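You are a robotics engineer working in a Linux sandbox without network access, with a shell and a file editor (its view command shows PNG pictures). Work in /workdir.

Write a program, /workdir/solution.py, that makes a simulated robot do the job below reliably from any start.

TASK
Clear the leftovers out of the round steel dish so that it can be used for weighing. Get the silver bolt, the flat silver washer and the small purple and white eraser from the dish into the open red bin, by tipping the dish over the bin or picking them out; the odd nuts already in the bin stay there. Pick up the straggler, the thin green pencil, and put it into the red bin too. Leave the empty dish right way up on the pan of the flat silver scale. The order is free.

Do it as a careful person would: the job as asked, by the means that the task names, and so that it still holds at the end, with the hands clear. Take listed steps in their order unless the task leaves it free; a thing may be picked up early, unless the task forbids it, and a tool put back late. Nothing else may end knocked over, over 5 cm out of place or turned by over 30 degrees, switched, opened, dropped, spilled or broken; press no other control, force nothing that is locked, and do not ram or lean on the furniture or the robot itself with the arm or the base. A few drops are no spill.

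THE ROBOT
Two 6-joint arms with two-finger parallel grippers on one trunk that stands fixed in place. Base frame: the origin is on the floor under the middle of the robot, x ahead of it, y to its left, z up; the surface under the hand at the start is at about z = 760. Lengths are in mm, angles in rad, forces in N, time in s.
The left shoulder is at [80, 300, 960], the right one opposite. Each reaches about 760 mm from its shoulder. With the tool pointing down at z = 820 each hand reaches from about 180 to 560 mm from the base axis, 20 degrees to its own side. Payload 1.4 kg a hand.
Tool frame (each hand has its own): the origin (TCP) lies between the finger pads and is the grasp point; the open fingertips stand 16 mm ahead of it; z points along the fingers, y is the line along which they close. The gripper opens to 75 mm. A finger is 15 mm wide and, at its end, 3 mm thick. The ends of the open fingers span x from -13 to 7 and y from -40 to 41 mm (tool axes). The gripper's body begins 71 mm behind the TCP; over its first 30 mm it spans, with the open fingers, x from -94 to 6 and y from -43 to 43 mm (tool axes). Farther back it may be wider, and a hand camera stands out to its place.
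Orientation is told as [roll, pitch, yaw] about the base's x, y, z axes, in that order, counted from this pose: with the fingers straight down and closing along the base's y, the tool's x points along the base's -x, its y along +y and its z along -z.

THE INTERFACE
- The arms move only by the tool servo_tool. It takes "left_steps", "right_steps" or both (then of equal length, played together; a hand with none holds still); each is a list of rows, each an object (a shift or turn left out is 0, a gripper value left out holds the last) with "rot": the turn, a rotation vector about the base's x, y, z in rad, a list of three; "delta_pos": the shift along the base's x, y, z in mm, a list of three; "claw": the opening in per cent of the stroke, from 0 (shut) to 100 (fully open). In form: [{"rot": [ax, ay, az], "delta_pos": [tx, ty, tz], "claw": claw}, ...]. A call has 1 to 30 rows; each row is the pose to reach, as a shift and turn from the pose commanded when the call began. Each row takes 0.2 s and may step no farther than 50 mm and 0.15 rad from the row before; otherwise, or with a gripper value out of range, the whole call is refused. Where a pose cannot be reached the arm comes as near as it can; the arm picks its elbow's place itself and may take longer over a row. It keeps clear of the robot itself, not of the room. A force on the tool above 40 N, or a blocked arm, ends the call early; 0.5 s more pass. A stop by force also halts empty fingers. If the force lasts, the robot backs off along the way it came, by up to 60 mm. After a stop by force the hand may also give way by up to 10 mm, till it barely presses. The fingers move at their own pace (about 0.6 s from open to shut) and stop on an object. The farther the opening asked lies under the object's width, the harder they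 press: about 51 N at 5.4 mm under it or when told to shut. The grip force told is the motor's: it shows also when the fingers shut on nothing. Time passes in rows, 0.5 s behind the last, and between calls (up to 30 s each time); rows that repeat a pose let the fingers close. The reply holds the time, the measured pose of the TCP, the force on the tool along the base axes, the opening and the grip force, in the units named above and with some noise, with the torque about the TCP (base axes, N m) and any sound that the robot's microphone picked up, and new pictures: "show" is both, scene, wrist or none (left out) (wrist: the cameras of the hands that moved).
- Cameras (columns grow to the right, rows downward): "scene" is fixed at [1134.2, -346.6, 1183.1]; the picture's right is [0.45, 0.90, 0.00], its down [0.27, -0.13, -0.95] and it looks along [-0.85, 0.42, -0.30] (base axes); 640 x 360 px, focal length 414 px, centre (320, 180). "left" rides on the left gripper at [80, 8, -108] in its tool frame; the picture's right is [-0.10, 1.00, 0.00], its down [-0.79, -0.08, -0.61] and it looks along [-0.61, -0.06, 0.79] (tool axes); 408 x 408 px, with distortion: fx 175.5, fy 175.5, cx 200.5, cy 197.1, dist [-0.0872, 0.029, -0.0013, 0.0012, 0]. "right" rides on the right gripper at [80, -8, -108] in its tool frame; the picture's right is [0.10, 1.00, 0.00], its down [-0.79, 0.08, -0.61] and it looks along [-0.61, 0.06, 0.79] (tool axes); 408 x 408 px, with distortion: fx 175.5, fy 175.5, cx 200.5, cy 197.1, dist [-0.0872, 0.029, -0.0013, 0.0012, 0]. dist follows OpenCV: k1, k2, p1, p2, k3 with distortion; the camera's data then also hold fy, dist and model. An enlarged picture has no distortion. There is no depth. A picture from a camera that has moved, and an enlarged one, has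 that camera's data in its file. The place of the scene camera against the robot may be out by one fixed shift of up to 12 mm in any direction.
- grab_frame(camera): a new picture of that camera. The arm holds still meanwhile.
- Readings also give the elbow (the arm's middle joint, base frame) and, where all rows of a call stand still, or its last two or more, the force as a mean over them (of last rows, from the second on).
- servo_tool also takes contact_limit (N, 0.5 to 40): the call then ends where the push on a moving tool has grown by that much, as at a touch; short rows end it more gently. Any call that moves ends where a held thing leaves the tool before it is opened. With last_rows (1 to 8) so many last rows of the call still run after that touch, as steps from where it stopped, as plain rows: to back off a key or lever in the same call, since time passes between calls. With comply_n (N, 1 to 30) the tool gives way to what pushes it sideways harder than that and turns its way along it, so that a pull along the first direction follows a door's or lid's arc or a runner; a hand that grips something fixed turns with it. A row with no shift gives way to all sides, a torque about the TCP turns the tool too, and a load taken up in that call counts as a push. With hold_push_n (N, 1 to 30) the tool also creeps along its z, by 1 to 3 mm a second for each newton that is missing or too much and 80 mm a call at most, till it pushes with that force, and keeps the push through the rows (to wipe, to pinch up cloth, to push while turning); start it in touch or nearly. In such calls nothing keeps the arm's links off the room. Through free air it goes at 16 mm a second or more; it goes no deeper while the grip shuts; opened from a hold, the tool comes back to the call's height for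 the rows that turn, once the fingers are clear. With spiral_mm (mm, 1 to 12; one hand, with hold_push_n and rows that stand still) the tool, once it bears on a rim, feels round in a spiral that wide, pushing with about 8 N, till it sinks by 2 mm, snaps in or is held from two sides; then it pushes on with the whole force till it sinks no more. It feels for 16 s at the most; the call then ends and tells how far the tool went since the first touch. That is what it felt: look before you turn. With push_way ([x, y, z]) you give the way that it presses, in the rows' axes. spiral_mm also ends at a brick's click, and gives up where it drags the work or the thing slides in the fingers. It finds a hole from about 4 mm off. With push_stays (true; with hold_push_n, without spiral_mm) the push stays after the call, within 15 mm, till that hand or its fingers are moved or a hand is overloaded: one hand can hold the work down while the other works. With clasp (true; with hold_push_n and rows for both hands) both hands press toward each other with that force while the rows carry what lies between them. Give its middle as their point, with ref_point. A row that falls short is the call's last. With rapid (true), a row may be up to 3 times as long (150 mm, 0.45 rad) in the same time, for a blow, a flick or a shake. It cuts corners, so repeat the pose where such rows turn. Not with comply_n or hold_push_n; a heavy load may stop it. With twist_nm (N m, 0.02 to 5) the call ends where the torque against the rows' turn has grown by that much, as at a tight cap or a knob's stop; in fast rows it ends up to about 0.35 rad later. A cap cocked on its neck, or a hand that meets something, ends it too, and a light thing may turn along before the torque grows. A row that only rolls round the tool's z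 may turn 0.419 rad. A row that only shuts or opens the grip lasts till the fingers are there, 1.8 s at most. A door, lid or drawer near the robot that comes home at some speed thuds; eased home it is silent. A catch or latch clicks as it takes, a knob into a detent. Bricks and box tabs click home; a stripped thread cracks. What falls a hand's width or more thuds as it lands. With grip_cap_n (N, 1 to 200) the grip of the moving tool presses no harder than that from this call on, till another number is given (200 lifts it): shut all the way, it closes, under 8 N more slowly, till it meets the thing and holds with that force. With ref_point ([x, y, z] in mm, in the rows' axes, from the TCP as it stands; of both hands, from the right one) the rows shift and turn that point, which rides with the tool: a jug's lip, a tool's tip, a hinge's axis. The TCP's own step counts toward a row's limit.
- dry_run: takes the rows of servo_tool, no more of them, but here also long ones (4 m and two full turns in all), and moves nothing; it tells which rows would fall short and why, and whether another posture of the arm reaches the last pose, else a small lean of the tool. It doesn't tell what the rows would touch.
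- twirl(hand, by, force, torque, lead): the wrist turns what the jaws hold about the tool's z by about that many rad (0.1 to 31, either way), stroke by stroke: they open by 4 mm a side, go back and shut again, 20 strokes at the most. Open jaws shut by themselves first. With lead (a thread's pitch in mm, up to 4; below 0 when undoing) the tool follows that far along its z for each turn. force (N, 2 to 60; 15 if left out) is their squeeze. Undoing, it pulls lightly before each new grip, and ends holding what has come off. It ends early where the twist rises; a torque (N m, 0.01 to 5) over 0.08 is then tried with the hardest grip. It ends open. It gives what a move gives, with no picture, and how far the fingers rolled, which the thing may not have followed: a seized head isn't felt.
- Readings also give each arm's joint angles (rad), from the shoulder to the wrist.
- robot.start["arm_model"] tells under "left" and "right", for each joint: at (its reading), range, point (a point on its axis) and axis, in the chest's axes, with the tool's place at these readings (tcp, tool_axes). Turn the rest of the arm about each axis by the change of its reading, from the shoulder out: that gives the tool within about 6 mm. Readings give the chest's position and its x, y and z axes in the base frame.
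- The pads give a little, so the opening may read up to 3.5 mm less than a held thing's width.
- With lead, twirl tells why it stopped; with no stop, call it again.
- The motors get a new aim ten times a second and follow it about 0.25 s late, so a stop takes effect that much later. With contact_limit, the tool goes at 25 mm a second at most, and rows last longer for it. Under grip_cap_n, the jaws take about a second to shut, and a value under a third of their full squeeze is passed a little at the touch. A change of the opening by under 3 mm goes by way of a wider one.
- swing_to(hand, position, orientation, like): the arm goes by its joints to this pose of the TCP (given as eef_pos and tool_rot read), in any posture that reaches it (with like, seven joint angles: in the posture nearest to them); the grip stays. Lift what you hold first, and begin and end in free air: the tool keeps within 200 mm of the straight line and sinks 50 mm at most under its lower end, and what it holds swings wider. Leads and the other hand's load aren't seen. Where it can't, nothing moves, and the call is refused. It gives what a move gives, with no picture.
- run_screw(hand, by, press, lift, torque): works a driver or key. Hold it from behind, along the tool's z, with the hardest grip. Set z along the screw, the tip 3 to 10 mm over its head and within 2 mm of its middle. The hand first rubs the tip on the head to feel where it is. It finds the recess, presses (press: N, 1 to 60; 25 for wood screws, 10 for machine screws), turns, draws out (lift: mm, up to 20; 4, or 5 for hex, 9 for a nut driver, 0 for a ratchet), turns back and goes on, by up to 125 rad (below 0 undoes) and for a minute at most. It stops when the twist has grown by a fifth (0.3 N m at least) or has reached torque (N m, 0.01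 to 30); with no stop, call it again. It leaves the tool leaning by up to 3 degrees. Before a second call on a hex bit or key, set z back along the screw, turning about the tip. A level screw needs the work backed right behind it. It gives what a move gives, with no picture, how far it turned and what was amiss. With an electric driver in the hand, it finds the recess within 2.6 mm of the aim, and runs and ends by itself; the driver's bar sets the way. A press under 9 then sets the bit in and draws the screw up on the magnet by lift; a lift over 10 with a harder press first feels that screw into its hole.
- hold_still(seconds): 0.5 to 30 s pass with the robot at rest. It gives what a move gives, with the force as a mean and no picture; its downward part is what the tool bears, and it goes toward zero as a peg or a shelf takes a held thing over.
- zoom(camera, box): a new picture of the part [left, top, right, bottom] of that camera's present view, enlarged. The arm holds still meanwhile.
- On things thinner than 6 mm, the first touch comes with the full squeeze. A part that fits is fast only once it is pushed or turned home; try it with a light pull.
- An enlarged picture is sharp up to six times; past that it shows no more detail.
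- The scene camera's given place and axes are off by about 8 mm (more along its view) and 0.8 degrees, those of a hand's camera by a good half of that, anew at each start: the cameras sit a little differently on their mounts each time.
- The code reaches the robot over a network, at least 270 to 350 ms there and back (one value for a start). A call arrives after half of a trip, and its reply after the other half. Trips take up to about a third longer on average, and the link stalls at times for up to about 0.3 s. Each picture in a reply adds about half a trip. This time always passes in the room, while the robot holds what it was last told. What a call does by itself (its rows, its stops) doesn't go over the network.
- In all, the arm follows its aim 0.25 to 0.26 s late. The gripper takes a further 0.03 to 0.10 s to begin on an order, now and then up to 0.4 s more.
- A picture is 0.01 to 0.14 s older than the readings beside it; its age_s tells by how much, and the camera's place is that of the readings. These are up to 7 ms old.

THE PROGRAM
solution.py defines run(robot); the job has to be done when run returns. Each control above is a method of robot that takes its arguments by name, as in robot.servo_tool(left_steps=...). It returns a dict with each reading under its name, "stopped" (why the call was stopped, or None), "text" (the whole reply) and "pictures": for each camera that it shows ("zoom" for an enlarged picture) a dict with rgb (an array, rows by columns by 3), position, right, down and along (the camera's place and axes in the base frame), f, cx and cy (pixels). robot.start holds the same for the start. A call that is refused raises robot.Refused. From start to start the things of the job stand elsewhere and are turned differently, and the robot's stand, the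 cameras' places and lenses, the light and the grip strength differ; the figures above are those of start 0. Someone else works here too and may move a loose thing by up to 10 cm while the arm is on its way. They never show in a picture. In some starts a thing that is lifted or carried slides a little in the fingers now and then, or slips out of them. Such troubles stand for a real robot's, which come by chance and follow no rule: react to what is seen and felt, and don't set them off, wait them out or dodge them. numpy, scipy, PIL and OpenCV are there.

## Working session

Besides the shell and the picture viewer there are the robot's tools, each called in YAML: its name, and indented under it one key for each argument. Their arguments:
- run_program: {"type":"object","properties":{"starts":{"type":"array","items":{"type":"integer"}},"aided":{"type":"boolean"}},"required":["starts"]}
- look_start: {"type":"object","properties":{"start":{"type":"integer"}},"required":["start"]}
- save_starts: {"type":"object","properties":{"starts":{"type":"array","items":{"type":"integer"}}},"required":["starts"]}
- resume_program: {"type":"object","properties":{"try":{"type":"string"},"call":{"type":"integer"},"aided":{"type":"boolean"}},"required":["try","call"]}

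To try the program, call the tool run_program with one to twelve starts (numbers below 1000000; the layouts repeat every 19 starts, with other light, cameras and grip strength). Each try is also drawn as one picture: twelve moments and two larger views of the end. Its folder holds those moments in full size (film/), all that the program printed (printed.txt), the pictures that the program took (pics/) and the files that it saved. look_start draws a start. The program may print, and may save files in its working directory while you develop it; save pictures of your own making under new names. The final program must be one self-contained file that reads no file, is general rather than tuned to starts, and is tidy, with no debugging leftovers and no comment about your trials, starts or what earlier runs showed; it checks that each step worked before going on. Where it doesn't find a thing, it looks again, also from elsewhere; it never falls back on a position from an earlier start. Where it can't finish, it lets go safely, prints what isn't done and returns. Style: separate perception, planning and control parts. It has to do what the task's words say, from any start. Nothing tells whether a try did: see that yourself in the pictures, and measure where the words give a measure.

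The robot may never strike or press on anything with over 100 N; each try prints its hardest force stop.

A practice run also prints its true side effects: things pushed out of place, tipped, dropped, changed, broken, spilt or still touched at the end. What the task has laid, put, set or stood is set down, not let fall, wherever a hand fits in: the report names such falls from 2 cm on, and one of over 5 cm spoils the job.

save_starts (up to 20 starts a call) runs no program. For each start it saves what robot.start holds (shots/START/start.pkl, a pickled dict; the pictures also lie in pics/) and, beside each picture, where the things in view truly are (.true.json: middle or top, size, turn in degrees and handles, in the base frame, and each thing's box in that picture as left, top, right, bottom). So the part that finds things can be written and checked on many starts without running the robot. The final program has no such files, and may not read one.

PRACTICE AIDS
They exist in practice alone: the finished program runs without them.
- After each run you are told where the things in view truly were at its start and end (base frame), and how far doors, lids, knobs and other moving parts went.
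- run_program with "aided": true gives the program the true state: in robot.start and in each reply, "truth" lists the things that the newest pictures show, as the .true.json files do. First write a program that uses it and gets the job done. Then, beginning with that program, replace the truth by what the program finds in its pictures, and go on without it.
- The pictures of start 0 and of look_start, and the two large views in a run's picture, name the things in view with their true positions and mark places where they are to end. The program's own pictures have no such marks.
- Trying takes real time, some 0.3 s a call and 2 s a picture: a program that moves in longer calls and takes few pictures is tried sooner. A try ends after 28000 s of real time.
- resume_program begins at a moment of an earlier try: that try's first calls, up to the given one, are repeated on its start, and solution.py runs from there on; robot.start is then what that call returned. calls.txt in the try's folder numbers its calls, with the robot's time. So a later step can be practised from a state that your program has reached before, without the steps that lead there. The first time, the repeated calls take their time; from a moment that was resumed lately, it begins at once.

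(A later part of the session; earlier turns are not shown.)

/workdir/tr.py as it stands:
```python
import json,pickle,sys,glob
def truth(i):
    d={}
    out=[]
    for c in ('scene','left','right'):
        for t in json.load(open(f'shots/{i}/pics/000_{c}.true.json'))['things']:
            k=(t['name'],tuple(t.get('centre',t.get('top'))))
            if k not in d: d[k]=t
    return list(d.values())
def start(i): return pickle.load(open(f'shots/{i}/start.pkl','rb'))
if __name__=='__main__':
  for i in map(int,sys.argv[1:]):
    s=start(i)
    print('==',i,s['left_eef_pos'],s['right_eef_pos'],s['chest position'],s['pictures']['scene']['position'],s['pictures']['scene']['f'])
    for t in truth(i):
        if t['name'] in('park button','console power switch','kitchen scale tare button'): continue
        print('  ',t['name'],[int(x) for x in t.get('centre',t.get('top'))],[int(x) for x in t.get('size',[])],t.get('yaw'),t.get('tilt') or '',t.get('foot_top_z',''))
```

```bash
cd /workdir; cat > solution.py <<'E'
import numpy as np, pickle, os, time
from scipy.spatial.transform import Rotation as Ro
B=np.diag([-1.,1,-1])
LOG=[]
def pose(r,h): return np.array(r[h+'_eef_pos'],float), Ro.from_euler('xyz',r[h+'_tool_rot']).as_matrix()@B
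class A:
    def __init__(s,robot):
        s.r=robot; s.last=robot.start; s.cmd={h:pose(robot.start,h) for h in('left','right')}
    def move(s,h,p,rpy,claw=None,**k):
        R=Ro.from_euler('xyz',np.radians(rpy)).as_matrix()@B
        p=np.array(p,float)
        p0,R0=s.cmd[h]; w=Ro.from_matrix(R@R0.T).as_rotvec()
        n=int(max(np.linalg.norm(p-p0)/30,np.linalg.norm(w)/0.1))+1
        rows=[dict(delta_pos=list((p-p0)*i/n),rot=list(w*i/n)) for i in range(1,n+1)]
        if claw is not None:
            for r in rows:r['claw']=claw
        rows+=[rows[-1]]*2
        r=s.r.servo_tool(**{h+'_steps':rows},**k); s.cmd[h]=(p,R); s.last=r
        pm,Rm=pose(r,h)
        print('move',h,p,rpy,'err',np.round(pm-p,1),np.round(np.degrees(Ro.from_matrix(Rm@R.T).as_rotvec()),1),r[h+'_force'],r['stopped'],r['time'])
        LOG.append(r); return r
def run(robot):
    print(os.getcwd(),os.listdir('.'),os.path.exists('/workdir/tr.py'),[m for m in dir(robot) if m[0]!='_'])
    a=A(robot); LOG.append(robot.start)
    T={t['name']:t for t in robot.start['truth']}
    print(robot.start['truth'][0], type(robot.start['truth']))
    d=np.array(T['steel parts dish']['centre']); b=np.array(T['parts bin']['centre']); sc=np.array(T['kitchen scale']['centre'])
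    def z(c,box):
        r=robot.zoom(camera=c,box=box); LOG.append(r); print({k:(v.shape if k=='rgb' else v) for k,v in r['pictures']['zoom'].items()}); return r
    r=a.move('left',[350,300,980],[0,0,0],show='both')
    print(r['text'])
    r=a.move('left',[b[0],b[1],1000],[0,-10,0],show='both')
    r=z('left',[0,0,408,408]); print(r['text'])
    z('left',[100,50,300,250])
    a.move('left',[d[0],d[1],1000],[0,-15,0],show='wrist')
    z('left',[100,50,300,250])
    a.move('left',[d[0]+30,d[1],880],[0,-15,0],show='wrist')
    z('left',[80,30,320,270])
    a.move('left',[d[0]+30,d[1],880],[0,-15,0],claw=0,show='wrist')
    z('left',[150,120,250,220])
    a.move('right',[sc[0]+30,sc[1],950],[0,-15,0],show='wrist')
    z('right',[60,0,340,280])
    bx=T['steel parts dish']['box']
    z('scene',[350,220,450,300])
    z('scene',[0,0,640,360])
    z('scene',[400,160,530,280])
    print(robot.dry_run(left_steps=[dict(delta_pos=[200,0,0])])['text'])
    pickle.dump(LOG,open('log.pkl','wb'))
E
```

```text
(no output)
```

run_program:
  starts: [0]
  aided: true

```text
start 0: the program crashed; ended at 18 s after 12 calls; force stops 0; side effects: none; picture: runs/003_start0/film.png
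truly, at the start (base frame, mm): bolt middle [555.0, 126.0, 783.0], turned -90.0 degrees; parts bin middle [475.0, 352.0, 822.0], turned -147.0 degrees; eraser middle [487.0, 126.0, 780.0], turned -90.0 degrees; washer middle [523.0, 126.0, 775.0], turned -90.0 degrees; pencil middle [509.0, -26.0, 764.0], turned 16.0 degrees; steel parts dish middle [520.0, 126.0, 781.0], turned -90.0 degrees; kitchen scale pan top [518.0, -174.0, 778.0], turned -90.0 degrees; kitchen scale tare button middle [414.0, -229.0, 779.0], slid to -0.0 (shut 0.0, open 2.0); kitchen scale middle [500.0, -174.0, 769.0], turned -90.0 degrees; marker pen middle [665.0, 266.0, 769.0], turned -82.0 degrees; console power switch middle [779.0, -455.0, 821.0], turned to 0.0 degrees (shut 0.0, open 90.0); marker pen middle [715.0, 256.0, 769.0], turned -94.0 degrees; square peg middle [815.0, -199.0, 797.0], turned -85.0 degrees; park button middle [708.0, -604.0, 814.0], slid to -0.0 (shut 0.0, open 4.0)
truly, at the end (base frame, mm): bolt middle [555.0, 126.0, 783.0], turned -90.0 degrees; parts bin middle [475.0, 352.0, 822.0], turned -147.0 degrees; eraser middle [487.0, 126.0, 780.0], turned -90.0 degrees; washer middle [523.0, 126.0, 775.0], turned -90.0 degrees; pencil middle [509.0, -26.0, 764.0], turned 16.0 degrees; steel parts dish middle [520.0, 126.0, 781.0], turned -90.0 degrees; kitchen scale pan top [518.0, -174.0, 778.0], turned -90.0 degrees; kitchen scale middle [500.0, -174.0, 769.0], turned -90.0 degrees; marker pen middle [665.0, 266.0, 769.0], turned -82.0 degrees; nut middle [515.0, 351.0, 768.0], turned -44.0 degrees; kitchen scale tare button middle [414.0, -229.0, 779.0], slid to -0.0 (shut 0.0, open 2.0); marker pen middle [715.0, 256.0, 769.0], turned -94.0 degrees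; nut middle [493.0, 388.0, 768.0], turned -40.0 degrees; board eraser middle [775.0, 241.0, 776.0], turned -78.0 degrees; wooden cube middle [785.0, 121.0, 780.0], turned -76.0 degrees; square peg middle [815.0, -199.0, 797.0], turned -85.0 degrees
truly, parts that move: kitchen scale tare button slides from 0 (shut) to 2 (open) mm: -0 at the start, -0 to -0 on the way, -0 at the end; console power switch turns from 0 (shut) to 90 (open) degrees: 0 at the start, 0 to 0 on the way, 0 at the end; park button slides from 0 (shut) to 4 (open) mm: -0 at the start, -0 to -0 on the way, -0 at the end; servo button slides from 0 (shut) to 4 (open) mm: -0 at the start, -0 to -0 on the way, -0 at the end
.0], [0.0, 0.0, 1.0]]
move left [ 475.  352. 1000.] [0, -10, 0] err [-1.6 -0.2  3.5] [ 0.4 -0.5  0.3] [-0.5, -0.8, 0.0] None 4.6
{'position': array([ 375.2,  358.1, 1094.8]), 'right': array([0.0922, 0.9954, 0.0264]), 'down': array([ 0.6635, -0.081 ,  0.7439]), 'along': array([ 0.7425, -0.0511, -0.6679]), 'f': 164.1, 'cx': 201.3, 'cy': 196.0, 'age_s': 0.097, 'rgb': (408, 408, 3)}
0.94 times; it has an f, cx and cy of its own
{'position': array([ 375.2,  358.1, 1094.8]), 'right': array([0.0921, 0.9954, 0.0264]), 'down': array([ 0.6635, -0.081 ,  0.7439]), 'along': array([ 0.7425, -0.0511, -0.6679]), 'f': 336.5, 'cx': 205.8, 'cy': 301.2, 'age_s': 0.105, 'rgb': (408, 408, 3)}
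move left [ 520.  126. 1000.] [0, -15, 0] err [-16.5  64.7   5.5] [-0.5  0.7 -0.5] [-9.7, 2.3, -3.6] None 8.1
{'position': array([ 399.7,  199.6, 1089.8]), 'right': array([0.1034, 0.9945, 0.0168]), 'down': array([ 0.6121, -0.0769,  0.787 ]), 'along': array([ 0.784 , -0.0711, -0.6166]), 'f': 336.5, 'cx': 205.8, 'cy': 301.2, 'age_s': 0.12, 'rgb': (408, 408, 3)}
move left [550. 126. 880.] [0, -15, 0] err [-15.3  59.4   7. ] [-0.6  0.5 -0.3] [-1.1, -0.2, 2.1] None 11.0
{'position': array([430.6, 193.9, 970.9]), 'right': array([0.0993, 0.995 , 0.0164]), 'down': array([ 0.6085, -0.0738,  0.79  ]), 'along': array([ 0.7873, -0.0685, -0.6128]), 'f': 279.5, 'cx': 205.7, 'cy': 284.6, 'age_s': 0.091, 'rgb': (408, 408, 3)}
move left [550. 126. 880.] [0, -15, 0] err [-15.7  60.7   1.7] [-0.2  0.7 -0.2] [-2.9, 0.5, 0.1] None 13.6
{'position': array([430.2, 194.6, 966.3]), 'right': array([0.0981, 0.9949, 0.0214]), 'down': array([ 0.6123, -0.0774,  0.7868]), 'along': array([ 0.7845, -0.0641, -0.6168]), 'f': 700.7, 'cx': 206.4, 'cy': 315.0, 'age_s': 0.117, 'rgb': (408, 408, 3)}
move right [ 530. -174.  950.] [0, -15, 0] err [ 1.8 -1.8  3.7] [ 0.3 -0.5 -0.2] [-13.6, -2.5, -4.1] None 17.0
{'position': array([ 426.4, -182.5, 1036. ]), 'right': array([-0.0942,  0.9954, -0.0191]), 'down': array([0.5949, 0.0717, 0.8006]), 'along': array([ 0.7982,  0.0641, -0.5989]), 'f': 240.0, 'cx': 205.4, 'cy': 286.9, 'age_s': 0.119, 'rgb': (408, 408, 3)}
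Traceback (most recent call last):
  File "solution.py", line 43, in run
    bx=T['steel parts dish']['box']
       ~~~~~~~~~~~~~~~~~~~~~^^^^^^^
KeyError: 'box'
```

```bash
cd /workdir; ls runs/003_start0 runs/003_start0/pics; cat runs/003_start0/calls.txt | cut -c1-400; head -c 3000 runs/003_start0/printed.txt
```

```text
runs/003_start0:
calls.txt
film
film.png
pics
printed.txt
solution.py

runs/003_start0/pics:
000_left.json
000_left.png
000_right.json
000_right.png
000_scene.json
000_scene.png
001_left.json
001_left.png
001_scene.json
001_scene.png
002_left.json
002_left.png
002_scene.json
002_scene.png
003_zoom.json
003_zoom.png
004_zoom.json
004_zoom.png
005_left.json
005_left.png
006_zoom.json
006_zoom.png
007_left.json
007_left.png
009_zoom.json
009_zoom.png
010_left.json
010_left.png
011_zoom.json
011_zoom.png
012_right.json
012_right.png
014_zoom.json
014_zoom.png
1 1.9 s servo_tool
2 4.6 s servo_tool
3 5.2 s zoom
4 5.8 s zoom
5 8.1 s servo_tool
6 8.6 s zoom
7 11.0 s servo_tool
8 11.6 s zoom
9 13.6 s servo_tool
10 14.1 s zoom
11 17.0 s servo_tool
12 17.5 s zoom
/workdir/runs/003_start0 ['.link', 'solution.py', 'printed.txt', 'pics'] True ['Refused', 'start']
{'name': 'bolt', 'centre': [555.0, 126.0, 783.0], 'size': [58.0, 20.0, 17.0], 'yaw': -90.0, 'tilt': 0, 'foot_top_z': [774.0, 791.0]} <class 'list'>
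move left [350. 300. 980.] [0, 0, 0] err [-1.4  0.4  0.1] [-0.3 -0.1 -0.2] [-4.3, 0.4, -1.6] None 1.9
time: 1.9
left_eef_pos: [348.6, 300.4, 980.1]
left_tool_rot: [-0.005, -0.002, -0.003]
left_force: [-4.3, 0.4, -1.6]
left_mean force: [-4.5, -0.2, -1.6]
left_wrist_torque: [-0.01, 0.02, -0.03]
left_grip_width: 74.9
left_grasp_force: 0.0
left_joint angles: [-0.003, 0.229, 0.0, 1.569, 1.342, 1.566, -0.007]
left_elbow: [138.8, 300.2, 1219.9]
right_eef_pos: [397.9, -301.5, 884.6]
right_tool_rot: [0.005, -0.003, -0.002]
right_force: [-0.1, -0.1, -1.0]
right_mean force: [0.06, -0.09, 0.05]
right_wrist_torque: [0.02, 0.02, -0.01]
right_grip_width: 75.0
right_grasp_force: 0.1
right_joint angles: [-0.007, 0.466, 0.0, 1.628, 1.044, 1.564, -0.003]
right_elbow: [201.0, -301.5, 1194.8]
left joints allow a turn about the tool's z of: [2.094, -2.094]
chest position: [0.1, -0.0, 960.0]
chest axes: [[1.0, 0.0, 0.0], [0.0, 1.0, 0.0], [0.0, 0.0, 1.0]]
move left [ 475.  352. 1000.] [0, -10, 0] err [-1.6 -0.2  3.5] [ 0.4 -0.5  0.3] [-0.5, -0.8, 0.0] None 4.6
{'position': array([ 375.2,  358.1, 1094.8]), 'right': array([0.0922, 0.9954, 0.0264]), 'down': array([ 0.6635, -0.081 ,  0.7439]), 'along': array([ 0.7425, -0.0511, -0.6679]), 'f': 164.1, 'cx': 201.3, 'cy': 196.0, 'age_s': 0.097, 'rgb': (408, 408, 3)}
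0.94 times; it has an f, cx and cy of its own
{'position': array([ 375.2,  358.1, 1094.8]), 'right': array([0.0921, 0.9954, 0.0264]), 'down': array([ 0.6635, -0.081 ,  0.7439]), 'along': array([ 0.7425, -0.0511, -0.6679]), 'f': 336.5, 'cx': 205.8, 'cy': 301.2, 'age_s': 0.105, 'rgb': (408, 408, 3)}
move left [ 520.  126. 1000.] [0, -15, 0] err [-16.5  64.7   5.5] [-0.5  0.7 -0.5] [-9.7, 2.3, -3.6] None 8.1
{'position': array([ 399.7,  199.6, 1089.8]), 'right': array([0.1034, 0.9945, 0.0168]), 'down': array([ 0.6121, -0.0769,  0.787 ]), 'along': array([ 0.784 , -0.0711, -0.6166]), 'f': 336.5, 'cx': 205.8, 'cy': 301.2, 'age_s': 0.12, 'rgb': (408, 408, 3)}
move left [550. 126. 880.] [0, -15, 0] err [-15.3  59.4   7. ] [-0.6  0.5 -0.3] [-1.1, -0.2, 2.1] None 11.0
{'position': array([430.6, 193.9, 970.9]), 'right': array([0.0993, 0.995 , 0.0164]), 'down': array([ 0.6085, -0.0738,  0.79  ]), 'along': array([ 0.7873, -0.0685, -0.6128]), 'f': 279.5, 'cx': 205.7, 'cy': 284.6, 'age_s': 0.091, 'rgb': (408, 408, 3)}
move left [550. 126. 880.] [0, -15, 0] err [-15.7  60.7   1.7] [-0.2  0.7 -0.2] [-2.9, 0.5, 0.1] None 13.6
{'position': array([430.2, 194.6, 966.3]), 'right': array([0.0981, 0.9949, 0.0214]), 'down': array([ 0.6123, -0.0774,  0.7868]), 'along': array([ 0.7845, -0.0641, -0.6168]), 'f': 700.7, 'cx': 206.4, 'cy': 315.0, 'age_s': 0.117, 'rgb': (408, 408, 3)}
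move right [ 530. -174.  950.] [0, -15, 0] err [ 1.8 -1.8  3.7] [ 0.3 -
```

View /workdir/runs/003_start0/film.png

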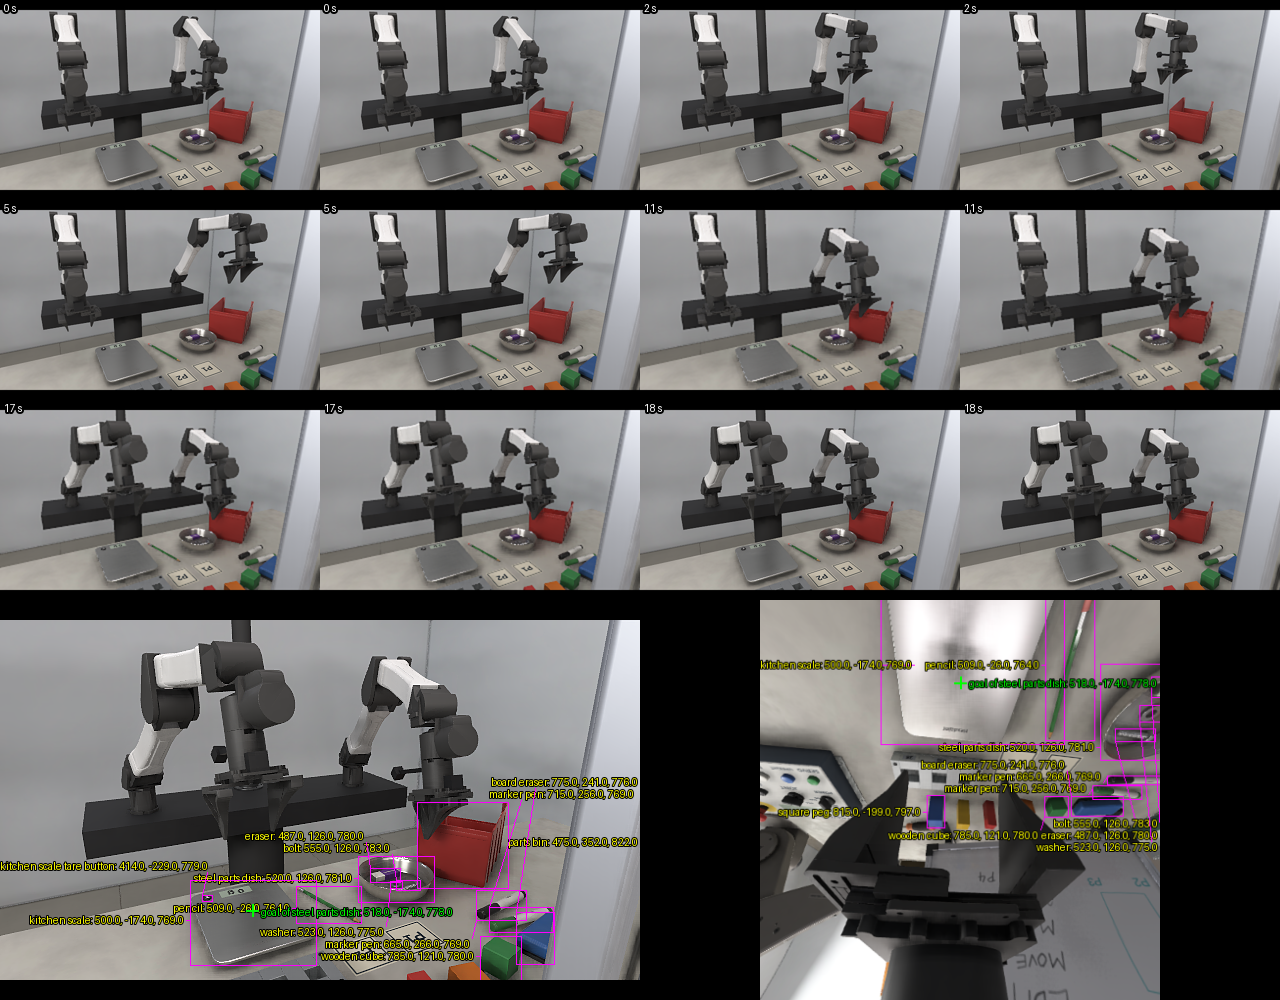

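View /workdir/v/a.png

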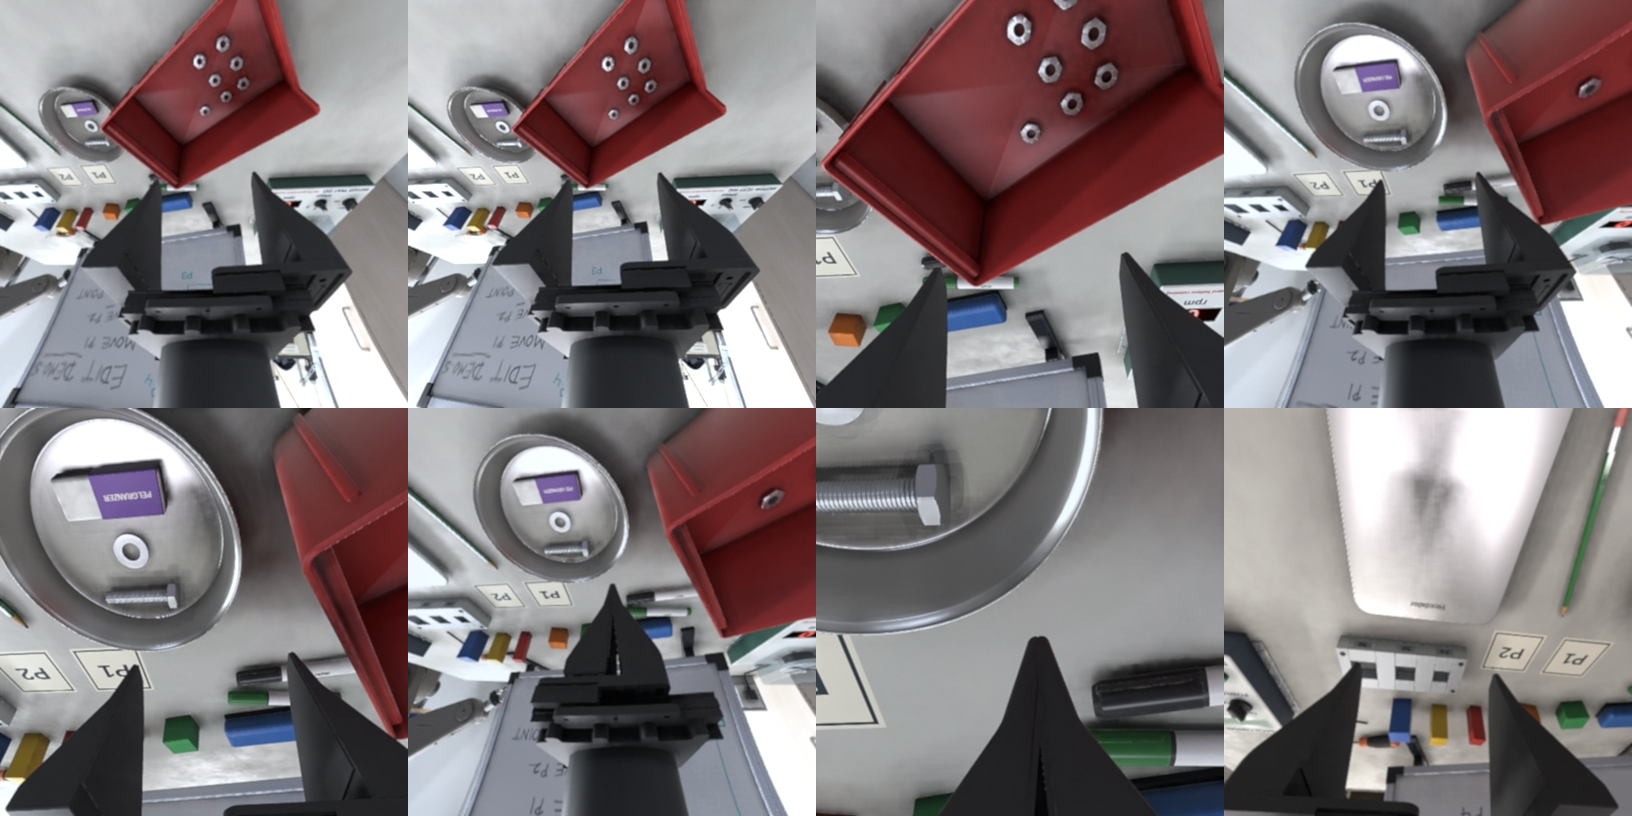

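```bash
mkdir -p /workdir/src; cd /workdir; cat > src/a_head.py <<'E'
"""Empty the steel dish and the stray pencil into the red bin, and stand the dish on the scale.

Parts: geometry and kinematics, perception, planning, control, and the job itself.
Lengths are in mm and angles in rad. A pose is a 4 x 4 matrix in the base frame.
"""
import itertools

import cv2
import numpy as np
from scipy import ndimage
from scipy.optimize import least_squares
from scipy.spatial.transform import Rotation

HANDS = ("left", "right")
E
cat > src/b_geom.py <<'E'


# ======================================================================================
# Geometry and kinematics
# ======================================================================================

UP = np.array([0.0, 0.0, 1.0])
TOOL_DOWN = np.diag([-1.0, 1.0, -1.0])


def unit(v):
    v = np.asarray(v, float)
    return v / np.maximum(np.linalg.norm(v, axis=-1, keepdims=True), 1e-9)


def wrap(angle):
    return (angle + np.pi) % (2 * np.pi) - np.pi


def heading(angle):
    return np.stack([np.cos(angle), np.sin(angle), np.zeros_like(angle, float)], axis=-1)


def turn(vector):
    """The rotation matrix of a rotation vector (or of many)."""
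    return Rotation.from_rotvec(np.asarray(vector, float)).as_matrix()


def turn_vector(matrix):
    return Rotation.from_matrix(matrix).as_rotvec()


def pose(position=(0, 0, 0), axes=np.eye(3)):
    position, axes = np.asarray(position, float), np.asarray(axes, float)
    out = np.zeros(np.broadcast_shapes(position.shape[:-1], axes.shape[:-2]) + (4, 4))
    out[..., :3, :3], out[..., :3, 3], out[..., 3, 3] = axes, position, 1.0
    return out


def flat_pose(x, y, z, yaw):
    return pose((x, y, z), turn(UP * yaw))


def yaw_of(frame):
    return np.arctan2(frame[..., 1, 0], frame[..., 0, 0])


def inverse(frame):
    back = np.swapaxes(frame[..., :3, :3], -1, -2)
    return pose(-(back @ frame[..., :3, 3:])[..., 0], back)


def apply(frame, points):
    """Points (n x 3) given in a frame (or in each of many), in that frame's parent."""
    return np.asarray(points, float) @ np.swapaxes(frame[..., :3, :3], -1, -2) + frame[..., None, :3, 3]


def shifted(frame, by):
    out = np.array(frame, float)
    out[..., :3, 3] += by
    return out


def gap(a, b):
    """The distance and the angle between two poses."""
    return np.linalg.norm(a[:3, 3] - b[:3, 3]), np.linalg.norm(turn_vector(b[:3, :3] @ a[:3, :3].T))


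def blend(a, b, step=25.0, angle_step=0.09):
    """Poses on the straight way from a (left out) to b."""
    distance, angle = gap(a, b)
    count = max(1, int(np.ceil(max(distance / step, angle / angle_step))))
    share = np.arange(1, count + 1)[:, None] / count
    spin = turn_vector(b[:3, :3] @ a[:3, :3].T)
    return pose(a[:3, 3] + share * (b[:3, 3] - a[:3, 3]), turn(share * spin) @ a[:3, :3])


class Arm:
    """Closed-form kinematics of one arm, built from the robot's own arm model.

    Its angles are: swing about the vertical, pitch of the upper arm, of the forearm and of the
    wrist (each against the link before), sideways bend of the wrist, and roll of the hand.
    """

    JOINTS = [0, 1, 3, 4, 5, 6]

    def __init__(self, model, chest):
        point = np.array(model["point"])[self.JOINTS] + chest
        axis = np.array(model["axis"])[self.JOINTS]
        tool = pose(np.array(model["tcp"]) + chest, np.array(model["tool_axes"]).T)
        wrist = point[5] + axis[5] * np.dot(point[4] - point[5], axis[5])
        self.base = np.array([point[0, 0], point[0, 1], point[1, 2]])
        self.shoulder_out = np.linalg.norm(point[1, :2] - point[0, :2])
        self.links = [np.linalg.norm(b - a) for a, b in zip(point[1:4], [point[2], point[3], wrist])]
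        self.wrist_in_tool = apply(inverse(tool), wrist[None])[0]
        now = self.inverse(tool)
        side = heading(now[0] + np.pi / 2)
        wrist_link = unit(wrist - point[3])
        own_axes = np.array([UP, side, side, side, np.cross(wrist_link, side), tool[:3, 2]])
        self.sign = np.sign(np.sum(own_axes * axis, axis=1))
        self.zero = now - self.sign * np.array(model["at"])[self.JOINTS]
        self.limits = np.sort(self.zero[:, None] + self.sign[:, None] * np.array(model["range"])[self.JOINTS], axis=1)

    def from_readings(self, joints):
        return self.zero + self.sign * np.asarray(joints)[self.JOINTS]

    def inverse(self, tool):
        """The angles for tool poses; the elbow's is 0 (straight) where the pose is too far off."""
        wrist = tool[..., :3, :3] @ self.wrist_in_tool + tool[..., :3, 3] - self.base
        swing = np.arctan2(wrist[..., 1], wrist[..., 0])
        out, side = heading(swing), heading(swing + np.pi / 2)
        x, z = tool[..., :3, 0], tool[..., :3, 2]
        bend = np.arcsin(np.clip(np.sum(z * side, -1), -1, 1))
        pitch = np.arctan2(np.sum(z * out, -1), z[..., 2]) % (2 * np.pi)
        upper, fore, last = self.links
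        ahead = np.hypot(wrist[..., 0], wrist[..., 1]) - self.shoulder_out - last * np.sin(pitch)
        above = wrist[..., 2] - last * np.cos(pitch)
        elbow = np.arccos(np.clip((ahead ** 2 + above ** 2 - upper ** 2 - fore ** 2) / (2 * upper * fore), -1, 1))
        shoulder = np.arctan2(ahead, above) - np.arctan2(fore * np.sin(elbow), upper + fore * np.cos(elbow))
        x_rest = np.cos(pitch)[..., None] * out - np.sin(pitch)[..., None] * UP
        roll = np.arctan2(np.sum(np.cross(x_rest, x) * z, -1), np.sum(x_rest * x, -1))
        return np.stack([swing, shoulder, elbow, wrap(pitch - shoulder - elbow), bend, roll], axis=-1)

    def joints(self, q):
        """The places of the shoulder, the elbow, the wrist's first joint and the wrist's middle."""
        out = heading(q[..., 0])
        places = [self.base + self.shoulder_out * out]
        for length, pitch in zip(self.links, np.moveaxis(np.cumsum(q[..., 1:4], axis=-1), -1, 0)):
            places.append(places[-1] + length * (np.sin(pitch)[..., None] * out + np.cos(pitch)[..., None] * UP))
        return places

    def forward(self, q):
        out, side = heading(q[..., 0]), heading(q[..., 0] + np.pi / 2)
        pitch, bend, roll = np.sum(q[..., 1:4], axis=-1)[..., None], q[..., 4:5], q[..., 5:6]
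        z = np.cos(bend) * (np.sin(pitch) * out + np.cos(pitch) * UP) + np.sin(bend) * side
        x_rest = np.cos(pitch) * out - np.sin(pitch) * UP
        x = np.cos(roll) * x_rest + np.sin(roll) * np.cross(z, x_rest)
        axes = np.stack([x, np.cross(z, x), z], axis=-1)
        return pose(self.joints(q)[3] - axes @ self.wrist_in_tool, axes)

    def slack(self, q):
        """How far the angles stay from their limits, from a straight elbow and from a locked wrist."""
        to_limit = np.minimum(q - self.limits[:, 0], self.limits[:, 1] - q).min(axis=-1)
        return np.minimum(to_limit, np.minimum(q[..., 2] - 0.25, 1.35 - np.abs(q[..., 4])))
E
cat > lib.py <<'E'
import glob
for _f in sorted(glob.glob('/workdir/src/[a-y]_*.py')):
    exec(compile(open(_f).read(), _f, 'exec'))
E
python3 -c "
from lib import *
from tr import *
np.set_printoptions(precision=3,suppress=True,linewidth=200)
for i in (0,1,7):
  s=start(i)
  for h in HANDS:
    a=Arm(s['arm_model'][h],np.array(s['chest position']))
    print(a.base,a.shoulder_out,np.array(a.links),a.wrist_in_tool,a.sign,a.zero)
    q=a.from_readings(s[h+'_joint angles']); T=a.forward(q); print(T[:3,3],s[h+'_eef_pos'],Rotation.from_matrix(T[:3,:3]@TOOL_DOWN).as_euler('xyz'),s[h+'_tool_rot'])
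print(a.limits)
a=Arm(s['arm_model']['left'],np.array(s['chest position']))
q=np.random.uniform(a.limits[:,0],a.limits[:,1],(1000,6)); q[:,1]=abs(q[:,1])*.5; q[:,2]=abs(q[:,2])*.7; print(np.mean(np.abs(a.inverse(a.forward(q))-q).max(1)<1e-6))
for p in ([520,126,1000],[503.5,190.7,1005],[475,352,1000]):
  q=a.inverse(pose(p,turn([0,np.radians(-15),0])@TOOL_DOWN)); print(q,a.slack(q))
"
```

```text
[ 60.1 300.  960. ] 19.999999999999993 [263.953 252.28   73.955] [ -44.069   -0.056 -166.299] [-1.  1.  1.  1.  1. -1.] [-0.     0.    -0.24   0.24  -1.571 -0.   ]
[305.065 299.614 885.385] [305.0, 299.6, 885.3] [-0.007  0.    -0.003] [-0.007, 0.002, -0.003]
[  60.1 -300.   960. ] 20.00024999843751 [264.037 252.284  73.96 ] [ -43.94    -0.039 -166.37 ] [ 1.  1.  1.  1. -1.  1.] [-0.    -0.    -0.24   0.24   1.571 -0.   ]
[ 397.819 -301.022  884.908] [397.9, -301.2, 884.6] [ 0.005 -0.003 -0.002] [0.005, -0.003, -0.002]
[ 60.1 299.9 959.9] 20.00024999843751 [264.025 252.288  73.962] [ -44.008    0.011 -166.272] [-1.  1.  1.  1.  1. -1.] [ 0.    -0.    -0.24   0.24  -1.571  0.   ]
[302.398 298.188 887.599] [302.5, 298.0, 887.7] [-0.007  0.014 -0.006] [-0.007, 0.014, -0.009]
[  60.1 -300.1  959.9] 19.999999999999993 [264.037 252.241  74.04 ] [ -44.031   -0.001 -166.317] [ 1.  1.  1.  1. -1.  1.] [-0.    -0.    -0.24   0.24   1.571 -0.   ]
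[ 397.352 -301.395  884.234] [397.3, -301.3, 884.4] [-0.    -0.001  0.002] [0.0, -0.002, 0.002]
[ 60.  300.  960.1] 20.0 [263.991 252.238  74.015] [ -43.953    0.031 -166.277] [-1.  1.  1.  1.  1. -1.] [ 0.    -0.    -0.24   0.24  -1.571  0.   ]
[396.785 302.343 885.54 ] [396.8, 302.4, 885.4] [0.007 0.001 0.   ] [0.007, 0.0, 0.0]
[  60.  -300.   960.1] 20.0 [264.037 252.254  74.078] [ -43.975   -0.033 -166.233] [ 1.  1.  1.  1. -1.  1.] [-0.    -0.    -0.24   0.24   1.571  0.   ]
[ 397.879 -302.1    884.644] [398.4, -302.1, 884.7] [-0.005 -0.003  0.002] [-0.005, -0.005, 0.002]
[[-2.583  3.019]
 [-1.536  2.059]
 [-0.205  2.814]
 [-1.296  1.776]
 [-1.536  1.536]
 [-2.059  2.06 ]]
1.0
[-0.362  1.012  0.     1.884  0.092 -0.351] -0.25
[-0.242  0.787  0.367  1.733  0.062 -0.234] 0.04338780950878318
[ 0.125  0.526  0.825  1.531 -0.032  0.121] 0.24522613788031977
```

```bash
cd /workdir; cat > dev.py <<'E'
import pickle, os, sys, numpy as np
class Rec:
    """records every reply (dev only)"""
    def __init__(s,robot):
        s._r=robot; s.start=robot.start; s.Refused=robot.Refused; s.log=[('start',{},robot.start)]
    def __getattr__(s,n):
        f=getattr(s._r,n)
        def call(**k):
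            r=f(**k); s.log.append((n,k,r)); return r
        return call
    def save(s): pickle.dump(s.log,open('log.pkl','wb'))
E
cat > ex.py <<'E'
import sys; sys.path.insert(0,'/workdir')
from lib import *
from dev import Rec
np.set_printoptions(precision=2,suppress=True,linewidth=200)
def rp(r,h): return pose(r[h+'_eef_pos'],Rotation.from_euler('xyz',r[h+'_tool_rot']).as_matrix()@TOOL_DOWN)
def P(p,rpy): return pose(p,Rotation.from_euler('xyz',np.radians(rpy)).as_matrix()@TOOL_DOWN)
class X:
    def __init__(s,robot):
        s.r=robot; s.last=robot.start; s.cmd={h:rp(robot.start,h) for h in HANDS}
        s.arm={h:Arm(robot.start['arm_model'][h],np.array(robot.start['chest position'])) for h in HANDS}
        s.T={t['name']:t for t in robot.start.get('truth',[])}
    def path(s,h,poses,claw=None,hold=2,tag='',**k):
        poses=list(poses)+[poses[-1]]*hold
        sl=s.arm[h].slack(s.arm[h].inverse(np.array(poses))).min()
        for i in range(0,len(poses),30):
            c=s.cmd[h]; part=poses[i:i+30]
            rows=[dict(delta_pos=list(p[:3,3]-c[:3,3]),rot=list(turn_vector(p[:3,:3]@c[:3,:3].T))) for p in part]
            if claw is not None:
                for r in rows:r['claw']=claw
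            kk=dict(k)
            if i+30<len(poses): kk.pop('show',None)
            r=s.r.servo_tool(**{h+'_steps':rows},**kk); s.last=r; s.cmd[h]=part[-1]
            m=rp(r,h)
            for t in r.get('truth',[]): s.T[t['name']]=t
            print(tag,h,m[:3,3],'err',m[:3,3]-part[-1][:3,3],np.degrees(turn_vector(m[:3,:3]@part[-1][:3,:3].T)),'F',r[h+'_force'],'w',r[h+'_grip_width'],r[h+'_grasp_force'],'slack %.2f'%sl,r['stopped'],r['time'])
            extra=[l for l in r['text'].split('\n') if not l.startswith(('left','right','time','chest'))]
            if extra: print('    TEXT',extra)
            if r['stopped'] or gap(m,part[-1])[0]>25:
                s.cmd[h]=m; break
        return r
    def line(s,h,T,step=25,astep=0.09,**k): return s.path(h,blend(s.cmd[h],T,step,astep),**k)
    def joint(s,h,T,step=25,astep=.09,**k):
        a=s.arm[h]; q0=a.inverse(s.cmd[h]); q1=a.inverse(T); n=1
        while True:
            ps=a.forward(q0+(q1-q0)*np.linspace(0,1,n+1)[:,None])
            g=np.array([gap(x,y) for x,y in zip(ps[:-1],ps[1:])])
            if g[:,0].max()<step and g[:,1].max()<astep: break
            n+=1
        return s.path(h,ps[1:],**k)
    def zoom_at(s,cam,pic,pt,mm):
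        d=np.array(pt)-pic['position']; z=d@pic['along']; u=pic['cx']+pic['f']*(d@pic['right'])/z; v=pic['cy']+pic['f']*(d@pic['down'])/z
        H,W=pic['rgb'].shape[:2]; hh=mm*pic['f']/z; hw=hh*W/H
        u=np.clip(u,hw,W-hw); v=np.clip(v,hh,H-hh)
        return s.r.zoom(camera=cam,box=[int(max(0,u-hw)),int(max(0,v-hh)),int(min(W,u+hw)),int(min(H,v+hh))])
E
cat > solution.py <<'E'
import sys; sys.path.insert(0,'/workdir')
from ex import *
def run(robot):
    robot=Rec(robot)
    try: go(robot)
    finally: robot.save()
def go(robot):
    x=X(robot); T=x.T; sp=robot.start['pictures']['scene']
    d=np.array(T['steel parts dish']['centre']); b=np.array(T['parts bin']['centre']); sc=np.array(T['kitchen scale']['centre'])
    x.line('left',shifted(x.cmd['left'],[0,0,90]),show='both')
    x.zoom_at('scene',sp,b,120); x.zoom_at('scene',sp,d,50); x.zoom_at('scene',sp,sc,80)
    for p,rpy in (([430,300,1000],[0,-5,0]),([440,330,990],[0,-5,50]),([440,330,990],[0,-5,-50]),([470,200,930],[0,-5,-15]),([500,130,880],[0,-10,-20]),([400,300,1000],[30,-10,0]),([400,300,1000],[-30,-10,0])):
        x.joint('left',P(p,rpy),show='wrist')
    for p,rpy in (([480,-200,950],[0,-5,10]),([500,-100,900],[0,-15,25]),([440,-250,930],[0,0,-60]),([440,-250,930],[0,0,80])):
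        r=x.joint('right',P(p,rpy),show='wrist')
    cam=sp['position']; az=np.degrees(np.arctan2(cam[1]+200,cam[0]-420))
    if abs(az)<60:
      for yaw,claw in ((az,100),(az,0),(az+(90 if az<0 else -90),0)):
        r=x.joint('right',P([420,-200,900],[0,0,yaw]),claw=claw,hold=5,show='wrist')
        x.zoom_at('scene',sp,[420,-200,960],95)
E
```

```text
(no output)
```

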